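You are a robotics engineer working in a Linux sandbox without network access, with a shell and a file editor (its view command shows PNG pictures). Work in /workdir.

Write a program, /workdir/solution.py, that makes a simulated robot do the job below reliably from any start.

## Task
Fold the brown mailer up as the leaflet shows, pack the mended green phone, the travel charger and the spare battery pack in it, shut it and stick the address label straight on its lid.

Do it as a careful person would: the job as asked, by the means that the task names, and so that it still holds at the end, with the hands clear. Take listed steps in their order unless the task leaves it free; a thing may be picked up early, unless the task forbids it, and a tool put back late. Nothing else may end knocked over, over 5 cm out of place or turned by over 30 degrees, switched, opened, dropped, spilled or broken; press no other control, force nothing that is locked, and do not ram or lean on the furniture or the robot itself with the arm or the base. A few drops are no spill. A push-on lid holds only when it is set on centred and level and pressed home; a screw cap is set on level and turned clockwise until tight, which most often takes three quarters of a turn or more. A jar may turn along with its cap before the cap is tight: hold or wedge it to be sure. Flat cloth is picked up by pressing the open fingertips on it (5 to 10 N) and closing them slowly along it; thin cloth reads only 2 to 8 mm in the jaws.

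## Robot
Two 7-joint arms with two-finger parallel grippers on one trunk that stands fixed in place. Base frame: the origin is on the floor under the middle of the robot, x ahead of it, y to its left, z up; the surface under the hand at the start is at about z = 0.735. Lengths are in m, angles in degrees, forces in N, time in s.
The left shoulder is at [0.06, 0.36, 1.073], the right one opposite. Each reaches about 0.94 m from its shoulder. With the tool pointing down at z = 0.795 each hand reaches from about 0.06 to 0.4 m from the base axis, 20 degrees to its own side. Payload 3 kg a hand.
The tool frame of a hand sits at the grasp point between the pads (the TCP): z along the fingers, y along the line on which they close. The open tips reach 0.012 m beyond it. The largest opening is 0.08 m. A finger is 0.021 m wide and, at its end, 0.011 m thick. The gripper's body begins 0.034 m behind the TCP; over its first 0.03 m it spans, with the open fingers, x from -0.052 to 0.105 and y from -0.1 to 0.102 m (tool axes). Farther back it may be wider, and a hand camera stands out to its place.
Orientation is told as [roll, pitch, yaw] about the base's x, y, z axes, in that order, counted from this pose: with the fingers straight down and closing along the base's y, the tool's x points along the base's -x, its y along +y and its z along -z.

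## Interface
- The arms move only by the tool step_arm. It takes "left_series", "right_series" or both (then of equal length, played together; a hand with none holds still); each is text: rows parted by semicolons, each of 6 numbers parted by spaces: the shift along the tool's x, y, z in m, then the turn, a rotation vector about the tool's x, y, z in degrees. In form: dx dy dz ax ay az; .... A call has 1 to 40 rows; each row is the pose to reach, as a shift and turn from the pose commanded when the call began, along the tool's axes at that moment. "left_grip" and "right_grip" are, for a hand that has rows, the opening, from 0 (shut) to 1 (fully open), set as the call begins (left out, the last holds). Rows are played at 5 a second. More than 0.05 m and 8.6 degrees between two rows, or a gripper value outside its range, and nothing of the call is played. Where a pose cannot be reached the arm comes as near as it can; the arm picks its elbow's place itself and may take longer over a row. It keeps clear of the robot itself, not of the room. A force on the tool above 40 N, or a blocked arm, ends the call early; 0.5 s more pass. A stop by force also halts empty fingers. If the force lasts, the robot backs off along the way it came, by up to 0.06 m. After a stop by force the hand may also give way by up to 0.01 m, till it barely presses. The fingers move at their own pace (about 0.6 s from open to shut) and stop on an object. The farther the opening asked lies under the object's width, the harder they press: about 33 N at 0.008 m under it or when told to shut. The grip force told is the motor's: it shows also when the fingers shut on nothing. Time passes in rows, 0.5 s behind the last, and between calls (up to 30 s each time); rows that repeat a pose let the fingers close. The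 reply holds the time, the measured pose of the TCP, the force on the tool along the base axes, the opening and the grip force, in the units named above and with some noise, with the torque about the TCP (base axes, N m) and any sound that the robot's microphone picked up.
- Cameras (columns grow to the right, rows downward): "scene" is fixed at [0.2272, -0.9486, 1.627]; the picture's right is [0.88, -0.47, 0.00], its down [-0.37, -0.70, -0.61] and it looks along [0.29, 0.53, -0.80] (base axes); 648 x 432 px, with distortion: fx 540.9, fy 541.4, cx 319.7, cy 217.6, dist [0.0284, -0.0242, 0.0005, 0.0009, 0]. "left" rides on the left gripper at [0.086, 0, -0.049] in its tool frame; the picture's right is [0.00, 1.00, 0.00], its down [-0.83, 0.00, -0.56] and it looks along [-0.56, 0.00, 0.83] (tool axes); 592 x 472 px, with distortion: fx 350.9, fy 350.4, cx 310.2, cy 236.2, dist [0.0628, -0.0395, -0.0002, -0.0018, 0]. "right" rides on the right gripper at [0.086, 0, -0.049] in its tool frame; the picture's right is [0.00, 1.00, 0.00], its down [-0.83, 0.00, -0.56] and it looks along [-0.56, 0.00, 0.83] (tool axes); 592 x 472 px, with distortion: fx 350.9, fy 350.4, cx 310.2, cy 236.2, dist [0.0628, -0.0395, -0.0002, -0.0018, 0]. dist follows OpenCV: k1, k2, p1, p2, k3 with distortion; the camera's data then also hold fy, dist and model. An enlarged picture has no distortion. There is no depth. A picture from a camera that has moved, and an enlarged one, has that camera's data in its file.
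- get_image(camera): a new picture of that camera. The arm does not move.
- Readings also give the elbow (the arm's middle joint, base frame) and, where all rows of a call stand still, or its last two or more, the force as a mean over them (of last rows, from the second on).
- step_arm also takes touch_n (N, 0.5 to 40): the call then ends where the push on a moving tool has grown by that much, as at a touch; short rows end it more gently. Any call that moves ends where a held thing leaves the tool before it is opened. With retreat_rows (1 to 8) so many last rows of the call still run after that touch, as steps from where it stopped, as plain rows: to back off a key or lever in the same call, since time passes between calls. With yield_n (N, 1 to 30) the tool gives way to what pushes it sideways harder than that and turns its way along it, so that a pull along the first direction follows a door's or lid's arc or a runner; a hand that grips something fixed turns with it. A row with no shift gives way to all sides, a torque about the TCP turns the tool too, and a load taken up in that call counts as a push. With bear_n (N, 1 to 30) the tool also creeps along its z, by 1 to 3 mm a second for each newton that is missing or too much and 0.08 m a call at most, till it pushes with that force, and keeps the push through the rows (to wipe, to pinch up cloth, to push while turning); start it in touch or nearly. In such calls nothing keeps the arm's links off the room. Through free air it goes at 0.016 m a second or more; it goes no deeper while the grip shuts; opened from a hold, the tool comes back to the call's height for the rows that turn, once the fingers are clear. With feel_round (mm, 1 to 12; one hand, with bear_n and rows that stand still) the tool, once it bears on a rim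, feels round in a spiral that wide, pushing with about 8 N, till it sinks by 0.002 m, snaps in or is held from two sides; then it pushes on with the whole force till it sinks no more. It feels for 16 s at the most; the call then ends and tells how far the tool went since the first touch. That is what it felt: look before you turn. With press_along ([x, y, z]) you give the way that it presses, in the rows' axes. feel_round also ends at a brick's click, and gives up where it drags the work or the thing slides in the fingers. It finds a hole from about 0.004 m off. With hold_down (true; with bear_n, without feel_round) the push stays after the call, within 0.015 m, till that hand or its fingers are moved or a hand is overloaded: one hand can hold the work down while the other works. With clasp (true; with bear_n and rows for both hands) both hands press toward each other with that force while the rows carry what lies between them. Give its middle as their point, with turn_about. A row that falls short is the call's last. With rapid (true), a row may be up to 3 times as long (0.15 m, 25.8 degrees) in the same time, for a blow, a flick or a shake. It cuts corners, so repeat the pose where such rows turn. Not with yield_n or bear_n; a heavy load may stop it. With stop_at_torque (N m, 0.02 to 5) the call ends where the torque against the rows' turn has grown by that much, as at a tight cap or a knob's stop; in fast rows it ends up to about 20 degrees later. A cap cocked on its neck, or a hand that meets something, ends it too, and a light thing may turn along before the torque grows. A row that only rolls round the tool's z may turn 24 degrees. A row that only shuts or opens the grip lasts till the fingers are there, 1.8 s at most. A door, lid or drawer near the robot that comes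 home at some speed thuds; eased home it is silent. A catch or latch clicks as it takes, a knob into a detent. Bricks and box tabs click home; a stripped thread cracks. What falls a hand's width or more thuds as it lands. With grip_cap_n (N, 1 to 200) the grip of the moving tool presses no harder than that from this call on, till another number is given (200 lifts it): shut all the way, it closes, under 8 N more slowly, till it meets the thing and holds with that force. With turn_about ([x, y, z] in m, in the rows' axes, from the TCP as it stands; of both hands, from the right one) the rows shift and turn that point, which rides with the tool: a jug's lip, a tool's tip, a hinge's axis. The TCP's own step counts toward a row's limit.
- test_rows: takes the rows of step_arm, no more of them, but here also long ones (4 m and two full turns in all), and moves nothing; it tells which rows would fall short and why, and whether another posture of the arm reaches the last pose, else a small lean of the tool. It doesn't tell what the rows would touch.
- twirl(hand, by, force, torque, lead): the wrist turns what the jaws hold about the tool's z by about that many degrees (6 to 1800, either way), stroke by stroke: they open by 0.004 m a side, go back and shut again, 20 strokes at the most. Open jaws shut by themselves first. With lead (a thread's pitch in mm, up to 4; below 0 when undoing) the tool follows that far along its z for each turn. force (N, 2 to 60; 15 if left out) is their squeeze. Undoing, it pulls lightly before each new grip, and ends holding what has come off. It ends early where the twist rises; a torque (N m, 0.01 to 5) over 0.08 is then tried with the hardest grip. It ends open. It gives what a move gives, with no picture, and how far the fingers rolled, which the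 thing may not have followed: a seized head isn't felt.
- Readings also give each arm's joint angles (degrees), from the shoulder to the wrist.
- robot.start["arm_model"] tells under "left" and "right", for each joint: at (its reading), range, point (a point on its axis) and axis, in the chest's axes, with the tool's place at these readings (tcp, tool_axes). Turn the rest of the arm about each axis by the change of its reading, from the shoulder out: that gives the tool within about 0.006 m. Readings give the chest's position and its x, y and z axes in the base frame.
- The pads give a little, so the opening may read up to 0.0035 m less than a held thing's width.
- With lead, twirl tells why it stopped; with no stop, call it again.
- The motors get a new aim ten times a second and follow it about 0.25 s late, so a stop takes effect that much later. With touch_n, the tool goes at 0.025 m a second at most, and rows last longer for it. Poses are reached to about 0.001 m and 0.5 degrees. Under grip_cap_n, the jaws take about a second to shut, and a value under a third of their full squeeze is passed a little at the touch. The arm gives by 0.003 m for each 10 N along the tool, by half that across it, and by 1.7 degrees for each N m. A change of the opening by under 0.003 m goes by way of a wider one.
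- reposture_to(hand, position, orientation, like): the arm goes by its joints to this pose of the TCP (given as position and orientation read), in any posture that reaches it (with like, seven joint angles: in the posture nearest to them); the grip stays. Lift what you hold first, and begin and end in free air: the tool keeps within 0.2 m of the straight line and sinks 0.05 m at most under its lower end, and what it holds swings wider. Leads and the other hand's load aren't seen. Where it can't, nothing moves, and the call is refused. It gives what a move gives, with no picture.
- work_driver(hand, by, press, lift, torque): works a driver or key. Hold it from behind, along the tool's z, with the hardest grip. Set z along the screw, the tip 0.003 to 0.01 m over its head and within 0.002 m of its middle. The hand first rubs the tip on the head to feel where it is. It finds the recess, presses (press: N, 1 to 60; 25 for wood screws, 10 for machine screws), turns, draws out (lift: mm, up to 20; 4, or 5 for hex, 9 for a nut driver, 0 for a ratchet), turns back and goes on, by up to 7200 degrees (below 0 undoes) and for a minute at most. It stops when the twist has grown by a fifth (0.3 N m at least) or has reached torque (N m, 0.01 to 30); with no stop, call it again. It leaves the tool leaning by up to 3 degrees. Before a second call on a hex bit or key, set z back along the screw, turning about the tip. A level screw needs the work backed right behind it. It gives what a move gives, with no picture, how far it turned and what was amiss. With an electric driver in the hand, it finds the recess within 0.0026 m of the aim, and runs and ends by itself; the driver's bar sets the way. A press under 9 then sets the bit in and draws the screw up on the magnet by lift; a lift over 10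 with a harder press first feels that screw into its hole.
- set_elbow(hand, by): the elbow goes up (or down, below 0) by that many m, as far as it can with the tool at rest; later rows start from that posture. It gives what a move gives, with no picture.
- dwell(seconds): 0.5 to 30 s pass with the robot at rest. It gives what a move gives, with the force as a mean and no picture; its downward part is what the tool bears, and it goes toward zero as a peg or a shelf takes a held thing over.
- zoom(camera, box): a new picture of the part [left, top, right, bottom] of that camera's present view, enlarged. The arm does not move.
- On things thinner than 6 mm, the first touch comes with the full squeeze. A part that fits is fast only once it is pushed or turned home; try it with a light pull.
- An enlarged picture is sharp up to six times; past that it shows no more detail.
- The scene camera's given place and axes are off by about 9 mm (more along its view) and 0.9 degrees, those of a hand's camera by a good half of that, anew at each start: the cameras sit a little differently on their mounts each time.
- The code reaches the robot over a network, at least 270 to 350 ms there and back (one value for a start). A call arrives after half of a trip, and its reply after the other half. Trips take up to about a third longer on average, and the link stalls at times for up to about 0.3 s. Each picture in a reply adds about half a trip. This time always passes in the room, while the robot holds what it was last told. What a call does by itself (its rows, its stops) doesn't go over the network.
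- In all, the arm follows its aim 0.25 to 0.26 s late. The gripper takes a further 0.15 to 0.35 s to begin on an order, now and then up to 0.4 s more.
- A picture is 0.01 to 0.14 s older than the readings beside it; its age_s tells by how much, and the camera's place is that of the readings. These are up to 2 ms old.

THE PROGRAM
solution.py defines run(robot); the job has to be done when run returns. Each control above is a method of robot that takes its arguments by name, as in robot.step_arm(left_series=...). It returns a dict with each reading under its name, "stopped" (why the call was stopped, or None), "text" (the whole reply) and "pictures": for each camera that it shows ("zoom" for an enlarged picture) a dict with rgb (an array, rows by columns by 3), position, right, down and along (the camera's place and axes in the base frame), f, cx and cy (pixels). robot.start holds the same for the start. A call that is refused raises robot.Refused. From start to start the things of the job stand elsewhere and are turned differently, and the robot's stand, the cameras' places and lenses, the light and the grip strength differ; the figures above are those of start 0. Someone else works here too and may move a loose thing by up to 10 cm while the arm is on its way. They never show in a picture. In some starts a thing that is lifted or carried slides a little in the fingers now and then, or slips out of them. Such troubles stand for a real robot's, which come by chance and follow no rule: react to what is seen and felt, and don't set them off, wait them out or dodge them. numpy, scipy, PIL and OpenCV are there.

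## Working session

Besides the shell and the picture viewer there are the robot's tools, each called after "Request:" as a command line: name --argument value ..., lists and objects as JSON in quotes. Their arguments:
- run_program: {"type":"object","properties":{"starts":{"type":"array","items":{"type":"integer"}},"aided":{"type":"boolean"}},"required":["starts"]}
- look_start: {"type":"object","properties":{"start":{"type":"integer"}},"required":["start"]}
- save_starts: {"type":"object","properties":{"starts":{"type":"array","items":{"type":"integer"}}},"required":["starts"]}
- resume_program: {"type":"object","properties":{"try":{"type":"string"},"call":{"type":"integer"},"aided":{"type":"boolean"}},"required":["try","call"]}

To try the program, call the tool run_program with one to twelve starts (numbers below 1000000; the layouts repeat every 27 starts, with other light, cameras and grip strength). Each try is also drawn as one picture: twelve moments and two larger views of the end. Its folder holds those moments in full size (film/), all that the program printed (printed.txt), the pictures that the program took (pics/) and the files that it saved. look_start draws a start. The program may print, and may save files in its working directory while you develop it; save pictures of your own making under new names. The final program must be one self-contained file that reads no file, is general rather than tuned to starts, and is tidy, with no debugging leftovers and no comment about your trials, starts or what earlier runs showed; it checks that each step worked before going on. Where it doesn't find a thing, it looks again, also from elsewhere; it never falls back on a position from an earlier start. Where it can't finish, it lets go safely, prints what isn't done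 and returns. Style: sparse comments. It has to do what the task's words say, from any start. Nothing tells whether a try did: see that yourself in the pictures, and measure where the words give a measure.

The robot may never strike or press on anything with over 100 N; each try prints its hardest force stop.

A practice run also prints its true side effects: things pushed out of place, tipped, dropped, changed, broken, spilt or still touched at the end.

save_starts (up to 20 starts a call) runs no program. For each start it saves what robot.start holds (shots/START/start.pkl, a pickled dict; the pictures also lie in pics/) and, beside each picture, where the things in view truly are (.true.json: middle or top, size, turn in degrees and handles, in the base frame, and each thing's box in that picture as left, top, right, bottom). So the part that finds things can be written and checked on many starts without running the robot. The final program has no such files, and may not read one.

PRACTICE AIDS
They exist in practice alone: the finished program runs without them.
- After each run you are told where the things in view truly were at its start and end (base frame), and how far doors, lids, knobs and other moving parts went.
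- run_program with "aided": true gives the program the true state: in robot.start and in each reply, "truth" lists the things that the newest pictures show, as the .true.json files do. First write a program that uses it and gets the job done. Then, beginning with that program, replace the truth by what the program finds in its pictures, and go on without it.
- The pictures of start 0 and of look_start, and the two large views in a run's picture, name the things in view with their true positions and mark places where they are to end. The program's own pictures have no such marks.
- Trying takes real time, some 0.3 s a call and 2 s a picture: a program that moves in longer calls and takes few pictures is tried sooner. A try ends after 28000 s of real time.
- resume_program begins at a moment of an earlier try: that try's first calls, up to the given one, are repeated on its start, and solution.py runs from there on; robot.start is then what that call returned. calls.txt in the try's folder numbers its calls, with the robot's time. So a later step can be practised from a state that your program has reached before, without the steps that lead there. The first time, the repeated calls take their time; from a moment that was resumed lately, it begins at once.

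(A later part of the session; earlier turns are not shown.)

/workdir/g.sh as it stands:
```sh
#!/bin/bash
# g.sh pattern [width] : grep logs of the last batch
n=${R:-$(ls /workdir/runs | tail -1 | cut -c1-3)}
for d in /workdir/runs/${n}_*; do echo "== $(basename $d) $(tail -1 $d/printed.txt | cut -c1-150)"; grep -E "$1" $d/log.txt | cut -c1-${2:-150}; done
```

```bash
cd /workdir; ls; ls dev; wc dev/*.py; R=103 ./g.sh "TROUBLE|AGAIN|FAILED|WRONG|leant|stopped|>> END" 170
```

```text
__pycache__
data
dev
dry.py
g.sh
h.sh
l.sh
l2.sh
m.py
mk.sh
pics
runs
shots
solution.py
start0
tmp
arm.py
armdata.py
core.py
debug.py
e0.py
e1.py
e10.py
e11.py
e12.py
e13.py
e14.py
e15.py
e16.py
e17.py
e18.py
e19.py
e2.py
e20.py
e21.py
e22.py
e23.py
e24.py
e25.py
e26.py
e27.py
e28.py
e29.py
e3.py
e30.py
e31.py
e4.py
e5.py
e6.py
e7.py
e8.py
e9.py
eyes.py
fold.py
job.py
kin.py
lib.py
model.py
plan.py
    49    139   2971 dev/arm.py
     1    180   1436 dev/armdata.py
   173    823  10582 dev/core.py
    46    256   3314 dev/debug.py
     1      0      1 dev/e0.py
    33     56   1233 dev/e1.py
    22     41   1067 dev/e10.py
    33     84   1650 dev/e11.py
    15     51    786 dev/e12.py
    30     73   1474 dev/e13.py
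    48    126   2424 dev/e14.py
    20     38   1029 dev/e15.py
    49    133   2432 dev/e16.py
    28     63   1349 dev/e17.py
    29     63   1463 dev/e18.py
    50    138   2539 dev/e19.py
    27     38   1244 dev/e2.py
     6     13    336 dev/e20.py
    24     66   1226 dev/e21.py
    27     95   1729 dev/e22.py
    44    128   2460 dev/e23.py
    11     36    867 dev/e24.py
    32    129   2395 dev/e25.py
     1      3     29 dev/e26.py
    11     48    998 dev/e27.py
     2      8    166 dev/e28.py
     1      3     44 dev/e29.py
    42     75   1905 dev/e3.py
     3     98   1048 dev/e30.py
     9     24    430 dev/e31.py
    15     27    615 dev/e4.py
    44     87   1948 dev/e5.py
    40     89   1830 dev/e6.py
    42     94   1816 dev/e7.py
    33     67   1342 dev/e8.py
    33     85   1681 dev/e9.py
   192    775  12902 dev/eyes.py
   318   1263  22808 dev/fold.py
   336   1420  22636 dev/job.py
    91    209   5483 dev/kin.py
   108    419   6062 dev/lib.py
    43     95   3037 dev/model.py
    33    132   2527 dev/plan.py
  2195   7790 135314 total
== 103_start31 
>> SEE WRONG inspect #460 [ 587.1 -398.5] -77.8 err [-0.   0.8] 0.2 BW=84/84 FW=84/86 L=-44/-38
#567 t=1289 r [119.8  94.8 106.6] err [ -0.2  45.8 -12.5] 20.2 F [ 0.4 -0.3  1. ] w 18.7 g 506 stopped in row 4 (right hand): the held thing left the tool; the commanded 
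>> SEE WRONG held True #571 [ 503.4 -336.5] -90.3 err [-0.   6.6] -0.7 BW=84/87 FW=84/86 L=13/7
>> END at time 1568.9 cpu 147.839700791
== 103_start33 
>> TROUBLE it has moved
#351 t=806 r [-80.8 -31.8 115.8] err [   9.2    5.6 -174.2] 0.6 F [-0.3  2.2  2.9] w 15.3 g 94 stopped in row 2 (left hand): the force on the tool passed its limit at 40 
>> TROUBLE it has moved
>> AGAIN packing the charger
#589 t=1318 r [118.8  85.9 112.2] err [-1.2 36.9 -6.9] 17.3 F [-0.3 -0.2 -0.3] w 15.9 g 506 stopped in row 6 (right hand): the held thing left the tool; the commanded pos
#652 t=1444 r [ 25.5 -29.6  90.6] err [0.5 0.8 4.1] 13.8 F [-0.1  0.9  0.9] w 40.0 g 180 stopped in row 7 (right hand): the held thing left the tool; the commanded pose i
>> END at time 1597.2 cpu 162.759932639
== 103_start34 
>> TROUBLE it has moved
#560 t=1302 r [120.5  87.8 111.3] err [ 0.5 38.8 -7.8] 17.6 F [-1.   0.5  0.8] w 16.0 g 509 stopped in row 6 (right hand): the held thing left the tool; the commanded pos
>> END at time 1595.4 cpu 132.588922097
== 103_start36 
#572 t=1292 r [120.9  91.9 108.7] err [  0.9  43.  -10.4] 19.2 F [-0.9 -1.   0.3] w 16.1 g 503 stopped in row 5 (right hand): the held thing left the tool; the commanded 
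>> SEE WRONG held True #576 [ 511.  -333.6] -91.8 err [-11.1   7.8] -2.7 BW=84/88 FW=85/85 L=14/10
#587 t=1327 l [-97.6  14.6 113.9] err [ 15.2 -12.2  -2.1] 32.1 F [-0.1  0.6  0.3] w 6.4 g 137 stopped in row 4 (left hand): the held thing left the tool; the commanded po
#600 t=1354 r [ 93.7  11.9 115.6] err [-19.  -14.9  -0.4] 39.6 F [2.  2.  0.9] w 5.7 g 102 stopped in row 3 (right hand): the held thing left the tool; the commanded pose
>> SEE WRONG inspect #647 [ 523.4 -339.7] -89.4 err [-3.5  0.4] -0.4 BW=88/91 FW=85/84 L=97/92
>> SEE WRONG inspect #658 [ 522.8 -272.2] -89.6 err [-3.3  0.2] 0.4 BW=88/91 FW=85/84 L=99/91
>> SEE WRONG glance #675 [ 522.8 -272.2] -89.6 err [-3.3  0.2] 0.4 BW=88/91 FW=85/84 L=99/91
>> END at time 1581.9 cpu 137.562614945
== 103_start38 
#486 t=1103 r [ 32.8 -14.3 170.3] err [ 55.8 -20.3  81.3] 5.8 F [-1.2 -0.2 -0.3] w 0.1 g 436 heard: thud | stopped in row 26 (right hand): the held thing left the tool; t
>> TROUBLE it has slipped
>> AGAIN packing the charger
#509 t=1143 r [116.2 -43.6  73.9] err [-0.2 -0.8 16.4] 0.2 F [-0.7 -1.7  4.1] w 56.1 g 540 stopped in row 7 (right hand): the force on the tool passed its limit at 40 N (
>> TROUBLE stopped in row 7 (right hand): the force on the tool passed its limit at 40 N (the readings are from after the stop); the commanded pose is now the measured on
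>> AGAIN packing the charger
#525 t=1171 r [116.7 -42.8  73.8] err [ 0.6 -0.1 16.3] 0.4 F [-0.9 -1.4  2.9] w 56.4 g 541 stopped in row 7 (right hand): the force on the tool passed its limit at 40 N (
>> TROUBLE stopped in row 7 (right hand): the force on the tool passed its limit at 40 N (the readings are from after the stop); the commanded pose is now the measured on
>> AGAIN packing the charger
>> FAILED packing the charger
== 103_start39 
#510 t=1194 r [ 87.5 -10.2  40. ] err [-2.5 -0.2  2.9] 0.3 F [4.  2.6 1.6] w 19.5 g 55 stopped in row 5 (right hand): the held thing left the tool; the commanded pose is 
#532 t=1243 r [ 87.5 -15.4  73.9] err [ -2.5   0.2 -24.1] 0.9 F [-0.8 -5.2  1.2] w 15.4 g 52 stopped in row 2 (left hand): the force on the tool passed its limit at 40 N 
#674 t=1527 r [119.3  84.2 112.8] err [-0.7 35.2 -6.3] 16.1 F [-0.7 -0.4 -0.3] w 16.2 g 509 stopped in row 7 (right hand): the held thing left the tool; the commanded pos
>> END at time 1815.8 cpu 164.501233295
== 103_start40 
#545 t=1234 r [330.9 -32.1 170.4] err [353.9 -38.1  81.4] 16.5 F [-1.2  0.1  0.7] w 0.2 g 649 heard: thud | stopped in row 12 (right hand): the held thing left the tool; 
>> TROUBLE it has slipped
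>> AGAIN packing the charger
#628 t=1401 r [121.1  87.2 110.5] err [ 1.1 38.2 -8.6] 17.6 F [-0.9 -1.  -1.2] w 15.8 g 506 stopped in row 6 (right hand): the held thing left the tool; the commanded pos
#689 t=1533 r [ 24.5 -14.9 116. ] err [-0.5 12.8 25.9] 17.9 F [-1.  -1.5  2. ] w 40.0 g 178 stopped in row 5 (right hand): the held thing left the tool; the commanded pos
>> END at time 1711.2 cpu 149.800929366
== 103_start41 
>> TROUBLE it has moved
#491 t=1172 r [ 89.  -11.9  47.9] err [ -1.    3.7 -50.1] 0.4 F [0.2 0.6 2.1] w 15.6 g 56 stopped in row 2 (left hand): the force on the tool passed its limit at 40 N (th
#635 t=1476 r [120.6  91.1 109. ] err [  0.6  42.1 -10.1] 18.8 F [0.2 0.2 0.2] w 15.3 g 509 stopped in row 5 (right hand): the held thing left the tool; the commanded pos
>> SEE WRONG inspect #708 [ 527.2 -344.3] -88.9 err [-3.1 -0.2] 0.1 BW=88/91 FW=85/84 L=96/91
>> END at time 1770.5 cpu 163.437937773
== 103_start42 
>> TROUBLE it has moved
#467 t=1053 r [79.6 -9.7 44.3] err [1.1 0.3 1.3] 0.4 F [-0.6 -1.4  1.6] w 32.4 g 48 stopped in row 3 (right hand): the held thing left the tool; the commanded pose is now
>> TROUBLE it has moved
>> AGAIN packing the charger
#623 t=1362 r [120.8  85.5 113. ] err [ 0.8 36.6 -6.1] 17.4 F [-0.3  0.   0. ] w 16.2 g 511 stopped in row 6 (right hand): the held thing left the tool; the commanded pos
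#686 t=1482 r [ 25.1 -30.2  90.6] err [0.1 0.2 4.1] 10.8 F [ 0.4 -0.7  0.7] w 39.7 g 180 stopped in row 8 (right hand): the held thing left the tool; the commanded pose i
>> END at time 1633.5 cpu 150.9485394
== 103_start44 
#351 t=812 r [-69.9 -12.3  63.9] err [ 3.6 -2.3 18.9] 2.2 F [1.5 1.1 7.8] w 44.7 g 71 stopped in row 4 (right hand): the force on the tool passed its limit at 49 N (the r
#352 t=814 r [-71.9 -13.4  60.6] err [ 6.6 -3.4 17.6] 0.9 F [-0.1  1.6 -0.2] w 52.3 g 74 stopped in row 5 (right hand): the force on the tool passed its limit at 48 N (th
#577 t=1327 r [119.7  84.2 113.2] err [-0.3 35.2 -5.9] 16.4 F [-0.5  0.3  0.8] w 16.1 g 512 stopped in row 7 (right hand): the held thing left the tool; the commanded pos
>> SEE WRONG held True #581 [ 513.1 -342.9] -88.2 err [-3.3  0.9] 0.3 BW=85/87 FW=85/86 L=11/11
>> END at time 1634.6 cpu 148.48258399
== 103_start45 
#327 t=751 r [-70.9 -13.   60.2] err [ 2.6 -3.  15.2] 2.2 F [1.2 0.7 7. ] w 44.3 g 74 stopped in row 4 (right hand): the force on the tool passed its limit at 41 N (the r
>> TROUBLE it has moved
>> AGAIN packing the battery
>> SEE WRONG inspect #713 [ 507.  -276.4] -82.4 err [3.3 2.2] 0.6 BW=88/84 FW=84/84 L=89/98
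>> END at time 1552.5 cpu 147.135494686
== 103_start46 
#407 t=940 r [79.6 -9.5 45.5] err [1.1 0.5 2.5] 0.4 F [ 0.5 -0.6 -0.1] w 32.9 g 47 stopped in row 3 (right hand): the held thing left the tool; the commanded pose is now 
>> TROUBLE it has moved
>> AGAIN packing the phone
#563 t=1250 r [119.8  85.9 113.9] err [-0.2 37.  -5.2] 16.7 F [-0.6  0.8  0. ] w 16.0 g 510 stopped in row 6 (right hand): the held thing left the tool; the commanded pos
>> END at time 1531.0 cpu 130.443047985
```

```bash
cd /workdir; cat dev/job.py
```

```text
CAMERA=vec(86,0,-49)
MOUNT={h:{(h,i):v for i,v in enumerate((.5,.5,.5,5,5,10))} for h in HANDS}
SHOULDER=60-360j
def view(P,a,off,far):
    """The pose that has the camera look at P from heading a, off degrees from the vertical."""
    R=lean(a+180,26-off,a); return P+far*(heading(a)*sin(off)+UP*cos(off))-R@CAMERA,R
def flat(p): return complex(p[0],p[1])
class Watch(Fold):
    def __init__(s,robot):
        super().__init__(robot); s.box={}; s.items={}; s.mat=None; s.label=None; s.doubted=0; s.b.room=s.room
    def room(s,balls):
        """How far the balls of an arm stay from the leaflet, the label feeder and the mailer."""
        P,r=balls[:,:3],balls[:,3]; high=P[:,2]-TABLE
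        if s.mat is None: return (high-r).min()
        leaflet=np.maximum((s.mat[0]+225-P[:,0])*cos(25)+high*sin(25),high-275)
        feeder=np.maximum(s.mat[1]+255-P[:,1],high-85)
        box=np.maximum(np.linalg.norm((P-s.c)[:,:2],axis=1)-150,high-s.top+75)
        return (np.min([leaflet,feeder,box,high-25],axis=0)-r).min()
    def snap(s,camera='right'):
        b=s.b; b.r.dwell(seconds=.5)
        return Shot(camera,b.pic(camera),np.vstack([shadow(b.chain[h],b.joints(h),b.width(h)) for h in HANDS]))
    def look(s,P,headings,off,far):
        b=s.b; s.rise('right'); options=[]
        for more in(0,12,24):
            for a in headings:
                pose=view(P,a,off+more,far); options.append((b.posture('right',[pose])[0][0],pose))
                if options[-1][0]>3: b.fly('right',[pose]); return s.snap()
        b.fly('right',[max(options,key=lambda o:o[0])[1]]); return s.snap()
    def believe(s,box): s.box=box; s.place(vec(box['x'],box['y'],CARD),Rz(box['yaw']))
    def survey(s):
        """Finds the flat blank, and by it the true mounting of the camera."""
        for x,y in((580,-400),(560,-500),(600,-300),(500,-400),(660,-400)):
            shots=[s.look(vec(x,y,MAT),(180,-135),15,480)]
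            box=refine(shots,search(shots,dict(x=x-20,y=y-10,yaw=0),190,178,10),POSE)
            print('first',support(shots,box))
            if support(shots,box)[0]<.45: continue
            s.believe(box); middle=s.c+s.M@vec(0,60,0)
            shots+=[s.look(middle,*v) for v in(((180,-150),30,380),((180,-150),10,260),((105,135),15,400),((-80,-110),15,400))]
            box=refine(shots,box,POSE|MOUNT['right'],(8,6,4,2,1,1))
            print('cal',[support([shot],box) for shot in shots])
            if min(support([shot],box)[0] for shot in shots)>.65: break
        else: raise Trouble('the mailer is not to be seen')
        s.believe(box); card=s.c+grid((0,60,0),(70,150),10)@s.M.T
        box['card']=np.median(np.vstack([rgb[seen] for rgb,seen in(shot.top_view(card,box) for shot in shots)]),axis=0)
        s.mat=find_mat(shots,box); s.tell('survey')
    def match_arms(s):
        """The two arms read their places a little differently: finds by how much."""
        b=s.b; to=vec(60,360,CARD)-s.c; P=s.c+unit(to)*max(60,norm(to)-690); shots=[]; s.park_right()
        for a,far in((125,380),(125,230),(60,300),(190,300),(-130,330)):
            pose=view(P,a,26,far)
            if b.posture('left',[pose])[0][0]>0: b.fly('left',[pose]); shots.append(s.snap('left'))
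        box=refine(shots,s.box,POSE|MOUNT['left'],(8,6,4,2,1,1)); offset=vec(box['x'],box['y'],CARD)-s.c
        print('>> LEFT',len(shots),offset,support(shots,box))
        if len(shots)>2 and norm(offset)<7: b.offset['left']=offset; b.sync('left')
        s.finished.add('match')
    def park_right(s): s.rise('right'); s.b.fly('right',[(vec(480,-600,1050),R0)])
    def measure(s,shots,unknown):
        box=fit_mailer(shots,s.box,unknown)
        if box: s.believe(box)
        return bool(box)
    def inspect(s,**unknown):
        """Looks at the mailer from above, and from more sides if that doesn't do."""
        yaw=s.box['yaw']; low=s.box.get('BW',0)<30; middle=s.c+s.M@(vec(0,55,0) if low else vec(0,5,40)); shots=[]; s.keep(unknown)
        best=yaw+(180 if 'LFE' in unknown else 0 if 'RFE' in unknown else -90); pull=.7*(best==yaw-90)
        sides=[180,-135,135] if low else sorted((-45,-75,-105,-135,180,150,120),key=lambda a:abs(turn_of(a-best))+abs(turn_of(a+135))*pull)
        for k,far in enumerate((400 if low else 340,440,500)):
            shots=shots[-1:]+[s.look(middle,sides[k:]+sides[:k],18,far)]
            if s.measure(shots,unknown) or(k and s.measure(shots[-1:],unknown)): return s.tell('inspect',shots[-1])
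            if s.tell('BAD',shots[-1]): return
        raise Trouble('the mailer is not to be seen')
    def confirm(s):
        """Checks that the mailer was still in its place when a hand came down on it."""
        c,yaw=s.c,s.box['yaw']; s.inspect()
        if norm(s.c-c)>9 or abs(turn_of(s.box['yaw']-yaw))>5: raise Trouble('the mailer has moved')
    def glance(s):
        """Looks at the mailer past the left hand, and goes by that only if it has plainly moved."""
        shot=s.look(s.c+UP*40,[s.box['yaw']+a for a in(0,30,-30,60)],32,340); s.keep({}); box=fit_mailer([shot],s.box,{})
        if box and(np.hypot(box['x']-s.c[0],box['y']-s.c[1])>5 or abs(turn_of(box['yaw']-s.box['yaw']))>2): s.believe(box)
        print('   glance',box and(vec(box['x'],box['y'],box['yaw'])-vec(s.box['x'],s.box['y'],s.box['yaw']))); s.tell('glance',shot)
    def on_bench(s,x,y):
        x,y=vec(x,y)-s.mat
        return -235<x<(330 if y<-200 else 220) and -700<y<255
    def seen(s,shot,kind,P,half=260):
        found=[f[1:] for f in spot(shot,s.box,kind,(P[0],P[1],TABLE+SIZES[kind][2]),(half,half)) if s.on_bench(*f[1:3])]
        return vec(*found[0]) if found else None
    def still_there(s,kind):
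        x,y,yaw=s.items[kind]; w,l,high=SIZES[kind]
        rgb,seen=s.snap().top_view(vec(x,y,TABLE+high+2)+grid((0,0,0),(w/2+12,l/2+12),1)@Rz(yaw).T,s.box)
        mask=np.zeros(seen.shape,np.uint8); cv2.drawContours(mask,outlines(coloured(kind,rgb,s.box)|~seen,11,5),-1,1,-1)
        print('   hover %.2f'%mask[14:-14,14:-14].mean(),'%.2f'%seen[14:-14,14:-14].mean())
        if mask[14:-14,14:-14].mean()>.7 or abs(s.doubted-complex(x,y))<6: return True
        s.doubted=complex(x,y); return False
    def find(s,kind):
        """Looks closely at a thing where it was last seen, else searches the bench for it."""
        for x,y in((0,-370),(0,-100),(-110,-470),(130,-330),(60,-500),(0,100),(0,-300)):
            for close in range(2):
                if s.items.get(kind) is None: break
                P=np.r_[s.items[kind][:2],TABLE]; out=np.angle(flat(P)-SHOULDER,True)
                s.items[kind]=s.seen(s.look(P,(out-90,out-130,out+180,out+120),4,max(250,s.top+20)),kind,P,170)
                if s.items[kind] is not None and norm((s.items[kind]-P)[:2])<45: s.tell_item(kind); return s.items[kind]
            P=np.r_[s.mat+(x,y),TABLE]; s.items[kind]=s.seen(s.look(P,(180,-120),12,430),kind,P)
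        raise Trouble('the %s is not to be seen'%kind)
    def find_things(s):
        P=np.r_[s.mat+(10,-370),TABLE]; shot=s.look(P,(180,-120),12,430)
        s.items={kind:s.seen(shot,kind,P) for kind in('battery','charger','phone')}
        for kind,pose in list(s.items.items()):
            if pose is None: s.find(kind)
    def find_label(s):
        for x,y,far in((-60,325,280),(-20,325,380),(-110,300,380),(40,350,380)):
            P=np.r_[s.mat+(x,y),LABEL]; found=spot(s.look(P,(215,240,180),20,far),s.box,'label',P,(170,110))
            if found:
                s.label=vec(*found[0][1:3],LABEL),(found[0][3]+180)%180-90; s.tell_item('label'); return
        raise Trouble('the label is not to be seen')
class Job(Watch):
    def achieve(s,what,act,done,tries=3):
        """Repeats a step, which ends with a look, till it has worked."""
        print('>> STEP',what,'at time',s.b.last['time'])
        for attempt in range(tries):
            try: act()
            except Trouble as why:
                print('>> TROUBLE',why); s.retreat(); s.inspect(**s.unsure)
            if done(): s.unsure={}; return
            print('>> AGAIN',what)
        raise Trouble(what)
    def check(s): s.inspect(**s.unsure)
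    def retreat(s):
        b=s.b
        for h in sorted(('right','left'),key=lambda h:h==b.holder):
            b.sync(h)
            if h==b.holder: s.braced=None; s.let_go(h); s.rise(h)
            elif s.at(h)[2]<s.top-5:
                b.shift(h,0,grip=min(80,b.width(h)+14),hold=3,soft=True,grip_cap_n=200)
                b.shift(h,-b.cmd[h][1][:,2]*50,step=12,soft=True,loose=True); b.shift(h,UP*(s.top-s.at(h)[2]),soft=True,loose=True)
        s.park_left()
    def unbrace(s):
        if s.braced is not None: s.let_go('left',0); s.go('left',s.way_out); s.braced=None
    def park_left(s):
        s.unbrace(); s.rise('left')
        if s.b.pose('left')[0][1]<200: s.b.fly('left',[(vec(430,250,1030),R0)])
    def surface(s,p,reach):
        """The highest ground within reach of a point."""
        if s.box.get('BW',0)<30 and s.blank_gap(p)<reach: return CARD+1.5
        return MAT if (np.abs(p[:2]-s.mat)<vec(220,240)+reach).all() else TABLE
    def blank_gap(s,p):
        x,y,_=s.M.T@(np.r_[p[:2],0]-s.c)
        return -max(cv2.pointPolygonTest(np.float32(panel[3]),(x,y),True) for panel in PANELS.values())
    def finger_gap(s,kind,p,R,w):
        """How far the open fingers stay from the other things."""
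        tips=np.array([p+R@vec(x,g*(w/2+y),TIP) for g in(-1,1) for x in(-11,0,11) for y in(0,12)])*[1,1,0]; gaps=[30]
        for other,pose in s.items.items():
            if other!=kind and pose is not None:
                half=vec(SIZES[other][0],SIZES[other][1]+34*(other=='charger'),99)/2
                gaps.append(box_dist((tips-np.r_[pose[:2],0])@Rz(pose[2]),-half,half).min())
        return min(gaps)
    def carry_thing(s,kind,path,w,bare):
        """Takes a thing at the second pose of the path, and lets go of it at the last."""
        h='right'; b=s.b; p,R=path[1]; s.rise(h); b.fly(h,path)
        b.via(h,[(p+UP*85,R),(p+UP*40,R)],grip=min(80,w+20),hold=1); b.sync(h)
        if not s.still_there(kind): raise Trouble('it has moved')
        if b.go(h,p,touch_n=9,step=8): raise Trouble('a finger met something')
        b.shift(h,0,grip=0,hold=5,grip_cap_n=200)
        if abs(b.width(h)-w)>5: raise Trouble('missed')
        def carry(poses):
            why=b.via(h,poses,step=22,ang=6,hold=2,soft=True)
            if b.width(h)<w-8: s.items[kind][:2]=b.pose(h)[0][:2]; raise Trouble('it has slipped')
            return why
        def set_down(goal,force):
            b.sync(h); b.go(h,np.r_[goal[:2],b.cmd[h][0][2]],hold=1,soft=True)
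            b.go(h,goal+UP*15,step=6,soft=True,touch_n=7) or b.go(h,goal,step=4,hold=2,soft=True,touch_n=force)
            return '' if b.pose(h)[0][2]<goal[2]+12 else 'something is in its place'
        why=carry([(p+UP*12,R)]) or carry(path[2:-1]) or set_down(path[-1][0],7 if bare else 20)
        if why:
            here,Q=b.cmd[h]; way=path[2:-1-(not bare)]; k=int(np.argmin([norm((q-here)[:2]) for q,_ in way]))
            carry([(np.r_[here[:2],way[k][0][2]],Q)]+way[k::-1]+[(p+UP*30,R)]); set_down(p-UP*4,7)
        b.shift(h,0,grip=w+(16 if bare or why else 7),hold=3,soft=True); b.shift(h,-b.cmd[h][1][:,2]*70+UP*20,loose=True)
        if why: raise Trouble(why)
    def in_the_way(s,kind):
        p=s.items[kind]; r=np.hypot(*SIZES[kind][:2])/2; R=lean(0,0,p[2]+90)
        return (p[1]+r>s.clear_line() or s.blank_gap(p)<r+20 or abs(flat(p)-SHOULDER)>765
                or s.finger_gap(kind,np.r_[p[:2],TABLE],R,SIZES[kind][0]+20)<4)
    def clear_line(s): return min(s.station('left side')[0][1],s.station('right side')[0][1])-290
    def free_place(s,kind):
        r=np.hypot(*SIZES[kind][:2])/2; others=[flat(p) for k,p in s.items.items() if k!=kind]
        def room(p):
            x,y=p[:2]-s.mat; far=abs(flat(p)-SHOULDER)
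            return min(s.clear_line()-p[1]-r,x+232-r,y+640-r,max(110-x,y+540)-r,745-far,s.blank_gap(p)-r-45,*(abs(flat(p)-o)-112 for o in others))
        places=grid(np.r_[s.mat+(-20,-470),TABLE],(160,140),20).reshape(-1,3)
        return max(places,key=lambda p:min(room(p),12)-abs(flat(p)-flat(s.mat)+480j)/60)
    def set_aside(s,kind):
        *c,yaw=s.find(kind); c=vec(*c,0); goal=s.free_place(kind); options=[]; b=s.b
        for w,axis in((SIZES[kind][0],yaw),(SIZES[kind][1],yaw+90))[:1+(kind=='battery')]:
            for cam in(axis+90,axis-90):
                for t in(0,)if abs(flat(c)-SHOULDER)<750 else(0,15,30):
                    R=lean(cam,t*np.sign((SHOULDER-flat(c)).conjugate().__mul__(phasor(cam)).real),cam)
                    low=s.surface(c,36)+3+drop(R); p=c+UP*low; end=goal*[1,1,0]+UP*(low-6)
                    for turn in(0,turn_of(180-cam)):
                        way=[(p+(end-p)*k*[1,1,0]+UP*42,Rz(turn*k)@R) for k in np.linspace(0,1,7)]
                        path=[(p+UP*(s.top-10),R),(p,R)]+way+[(end,way[-1][1])]
                        options.append((min(b.posture('right',path)[0][0],10)+3*min(s.finger_gap(kind,p,R,w+20),8)-t/10-abs(turn)/60-w/10,path,w,turn))
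        _,path,w,turn=max(options,key=lambda o:o[0])
        s.carry_thing(kind,path,w,True); s.items[kind]=vec(*goal[:2],yaw+turn)
    def clear_bench(s):
        failed=None; moved=[]
        for attempt in range(10):
            kinds=[k for k in s.items if s.in_the_way(k) and(k not in moved or s.blank_gap(s.items[k])<60)]
            if not kinds: return
            kinds=[k for k in kinds if k!=failed] or kinds
            kind=max(kinds,key=lambda k:s.finger_gap(k,np.r_[s.items[k][:2],TABLE],lean(0,0,s.items[k][2]+90),SIZES[k][0]+20))
            try: s.set_aside(kind); moved.append(kind)
            except Trouble as why: print('>> TROUBLE',why); s.retreat(); s.find(kind); failed=kind
        if any(s.blank_gap(p)<20 for p in s.items.values()): raise Trouble('a thing still lies on the mailer')
    def station(s,name):
        """Where the mailer has to stand for a step, so that both arms reach it, clear of the leaflet and the feeder."""
        x,y=s.mat
        if name=='front':
            y=min(y+45,-245); return vec(min(np.clip(x-110,420,570),115+np.sqrt(805**2-(365-y)**2)),y),185
        if name=='back':
            x=min(x-42,635); return vec(x,np.clip(y+90,-275+max(0,x-560)*.45,-235)),np.interp(x,[500,630],[172,152])
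        if name=='left side': return vec(np.clip(x+30,495,545),min(y-55,-360)),78
        if name=='right side': return vec(np.clip(x+45,535,600),-395),-80
        return vec(max(510,x-150),-340),-85
    def stands_at(s,name,slack=1):
        c,yaw=s.station(name); return np.hypot(norm(c-s.c[:2])/18,turn_of(yaw-s.box['yaw'])/10)<slack
    def push_blank(s):
        h='right'; b=s.b; mat=flat(s.mat); feeder=flat(s.label[0]+heading(s.label[1])*43); things=[(flat(p),np.hypot(*SIZES[k][:2])/2) for k,p in s.items.items()]
        def gap_to(P,c,x,y): return np.maximum(abs((P-c).real)-x,abs((P-c).imag)-y)
        def blank_room(C,E):
            P=C[...,None]+E[...,None]*HULL
            free=np.min([gap_to(P,mat+330,105,200)-15,gap_to(P,feeder,64,62)-18]+[abs(P-c)-r-18 for c,r in things],axis=0).min(-1)
            return np.minimum(free,(C+E*WEIGHT-mat).real+185)
        def finger_room(P):
            far=abs(P-SHOULDER)
            return np.min([far-340,765-far,gap_to(P,mat+330,105,290)-55,np.maximum(gap_to(P,feeder,190,185),gap_to(P,feeder,185,125))]+[abs(P-c)-r-22 for c,r in things],axis=0)
        goal,yaw=s.station('front'); c,e=flat(s.c),phasor(s.box['yaw'])
        point,normal,far=plan_push((c,e),(flat(goal),phasor(yaw)),blank_room,finger_room)
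        shift,turn=pushed(point,normal,np.r_[0,span(0,far,5)]); edge=c+e*(shift+turn*point); normal=e*turn*normal; edge[0]-=normal[0]*9
        options=[]
        for cam in(180,-135,135,-90):
            n=normal/phasor(cam); P=edge-normal*(10.5*abs(n.real)+11*abs(n.imag)-1); R=lean(0,0,cam)
            way=[vec(p.real,p.imag,0) for p in P]; path=[(way[0]+UP*(CARD+s.top),R)]+[(p+UP*750,R) for p in way[::4]+way[-1:]]
            hand=np.vstack([np.c_[p+HAND_BALLS[:,:3]@R.T,HAND_BALLS[:,3]] for p,R in path[1:]])
            clear=np.minimum(gap_to(hand[:,:2]@[1,1j],feeder,64,62),gap_to(hand[:,:2]@[1,1j],mat+345,105,200))-hand[:,3]
            options.append((min(b.posture(h,path)[0][0],10)+min(clear.min(),25),way,path))
        _,way,path=max(options,key=lambda o:o[0]); s.rise(h); b.fly(h,path)
        ground=lambda ps:MAT if (np.abs(np.array(ps)[:,:2]-s.mat)<vec(240,260)).all(1).any() else TABLE
        b.go(h,way[0]+UP*(MAT+TIP+14),grip=0,hold=2); b.sync(h)
        z=ground(way[:9])+TIP+1.2
        if b.go(h,way[0]+UP*(z+1),touch_n=5,step=3,hold=1) and b.pose(h)[0][2]>z+1.5: raise Trouble('a finger met something')
        for k in range(1,len(way),8):
            z=ground(way[k-1:k+8])+TIP+1.2; s.level(h,z-CARD,.5); z=b.cmd[h][0][2]
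            if b.via(h,[(p+UP*z,path[0][1]) for p in way[k:k+8]],hold=1,soft=True) or b.force(h)[2]>5: break
            now=c+e*shift[:k+8][-1]; s.believe({**s.box,'x':now.real,'y':now.imag,'yaw':np.angle(e*turn[:k+8][-1],True)})
        back=-normal[-1]*4; b.shift(h,vec(back.real,back.imag,4),soft=True); b.shift(h,UP*40); b.sync(h)
        print('   expect',s.c[:2],'%.0f'%s.box['yaw'])
    def align(s):
        for attempt in range(14):
            if s.stands_at('front'): return
            try: s.push_blank()
            except Trouble as why: print('>> TROUBLE',why); s.retreat()
            s.inspect()
        if not s.stands_at('front',2): raise Trouble('the mailer would not slide')
    def bring(s,name):
        for attempt in range(4):
            if s.stands_at(name,.8): return
            s.park_left(); s.turn_box(*s.station(name)); s.inspect()
        if not s.stands_at(name,2): raise Trouble('the mailer would not follow')
    def brace(s,g):
        """The left hand holds the box down on the side away from the work."""
        p,R,grip,above=(vec(168,0,0),lean(0,30,180),60,vec(168,0,120)) if g<0 else(vec(-91,-41,63),lean(198,34,198),0,vec(-120,-50,130))
        if s.braced is not None and norm(s.T(p,R)[0]-s.braced)<5: s.b.sync('left'); return s.b.bear('left')
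        s.unbrace(); s.fly('left',above,R,(p+UP*20,R),grip=grip); s.hold('left',p,R,grip=grip)
        s.confirm(); s.braced=s.T(p,R)[0]; s.way_out=above
    def raise_front(s):
        if s.box.get('FW',0)<25: s.align()
        if 'match' not in s.finished: s.match_arms(); s.park_left(); s.inspect(); s.align()
        s.unsure=dict(FW=(0,94)); s.front_wall(); s.park_left(); s.check()
    def raise_back(s):
        s.bring('back'); s.unsure=dict(BW=(0,97)); s.back_wall(); s.park_left(); s.check()
    def fold_ears(s,g):
        k='LR'[g>0]; s.bring('right side' if g>0 else 'left side'); s.brace(g)
        s.unsure={k+'BE':(-15,120),k+'FE':(-15,120)}; s.finished.discard(k+'E'); s.ears(g); s.check()
    def raise_side(s,g):
        k='LR'[g>0]; hinges={k+'OW':90,k+'WT':89,k+'IW':91}
        s.brace(g); s.unsure={k:(0,110) for k in hinges}; s.b.clicks=0
        try: s.side(g,sum(s.box.get(k,0) for k in hinges)<30); s.lock(g)
        finally:
            if s.b.clicks: s.finished.add(k); s.box.update(hinges); s.unsure={}
        s.check()
    def open_lid(s):
        s.brace(1); s.unsure=dict(L=(-70,10)); s.lid_back(); s.park_left(); s.check()
    def pack(s,kind):
        s.bring('packing'); *c,yaw=s.find(kind); c=vec(*c,0); w=SIZES[kind][0]; options=[]
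        low,p,R=dict(battery=(6,vec(27,11,31),lean(0,0,-90)),charger=(7,vec(-23,6,31),lean(0,0,-90)),phone=(2,vec(0,4,44),lean(-90,15,0)))[kind]
        p,R=s.T(p,R); c[2]=s.surface(c,36)+TIP+low; up,over=[np.r_[v[:2],CARD+170] for v in(c,p)]
        for cam in(90,-90):
            Rc=lean(0,0,yaw+cam); d=turn_of(rotvec(R@Rc.T)[2])
            for turn in(d,d-360*np.sign(d)):
                way=[(up+(over-up)*k,Rz(turn*k)@Rc) for k in np.linspace(0,1,int(abs(turn)/40)+3)]
                path=[(up+UP*(s.top-170),Rc),(c,Rc)]+way+[(over,R),(p+UP*58,R),(p,R)]
                if abs(turn)<290: options.append((s.b.posture('right',path)[0][0]-abs(turn)/60,path))
        s.carry_thing(kind,max(options,key=lambda o:o[0])[1],w,False); s.items[kind]=np.r_[p[:2],0]; s.check()
        if kind=='phone': s.push_phone(); s.check()
    def packed(s,kind):
        shot=s.look(s.c+UP*20,[s.box['yaw']-a for a in(90,60,120)],10,300)
        mask=thing_mask(shot,s.box,kind,s.c+grid((0,2,38 if kind=='phone' else 20),(82,48),1)@s.M.T)
        area=max([cv2.contourArea(c) for c in outlines(mask,9,11)],default=0)
        print('   packed',kind,area); s.tell_item(kind)
        return area>.4*np.prod(SIZES[kind][:2])
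    def close_lid(s):
        if max(s.box.get('LLW',0),s.box.get('RLW',0))>40: raise GiveUp('the lid does not go home')
        s.bring('packing'); s.unsure=dict(L=(-60,105),LLW=(-20,120),RLW=(-20,120)); s.wings(); s.shut(); s.top=150; s.park_left()
        s.box.update(L=94,TF=85,LLW=103,RLW=94); s.unsure=dict(L=(60,100)); s.check()
    def stick_label(s):
        for attempt in range(3):
            far=min(-275,s.mat[1]+120)-s.c[1]
            if far>15: s.push_box(min(far,110)); s.inspect()
        s.find_label(); s.park_right(); s.take_label(*s.label); s.lay_label(); s.park_left(); s.press_label(); s.inspect()
    def labelled(s):
        shot=s.look(s.c+UP*60,[s.box['yaw']-a for a in(90,60,120)],5,260)
        for _,x,y,yaw in spot(shot,s.box,'label',s.c+UP*61,(110,110)):
            at=s.M.T@(vec(x,y,0)-s.c); skew=(yaw-s.box['yaw']+45)%90-45; print('   label at',at[:2],'%.1f'%skew)
            if abs(at[0])<50 and abs(at[1])<15 and abs(skew)<6: return True
        return False
    def steps(s):
        def prepare(): s.park_left(); s.survey(); s.find_label(); s.find_things(); s.clear_bench(); s.inspect(); s.finished.add('survey')
        angle=lambda k:s.box.get(k,0)
        yield 'finding the things',prepare,lambda:'survey' in s.finished
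        yield 'raising the front wall',s.raise_front,lambda:angle('FW')>74
        yield 'raising the back wall',s.raise_back,lambda:angle('BW')>76
        for g,k,name in((-1,'L','left'),(1,'R','right')):
            yield 'folding the %s ears in'%name,lambda:s.fold_ears(g),lambda:k+'E' in s.finished and min(angle(k+'FE'),angle(k+'BE'))>62
            yield 'locking the %s wall'%name,lambda:s.raise_side(g),lambda:k in s.finished
        yield 'bending the lid back',s.open_lid,lambda:angle('L')<-24
        for kind in('battery','charger','phone'): yield 'packing the '+kind,lambda:s.pack(kind),lambda:s.packed(kind)
        yield 'shutting the lid',s.close_lid,lambda:'lid' in s.finished and angle('BW')+angle('L')>168
        yield 'sticking the label on',s.stick_label,s.labelled
```

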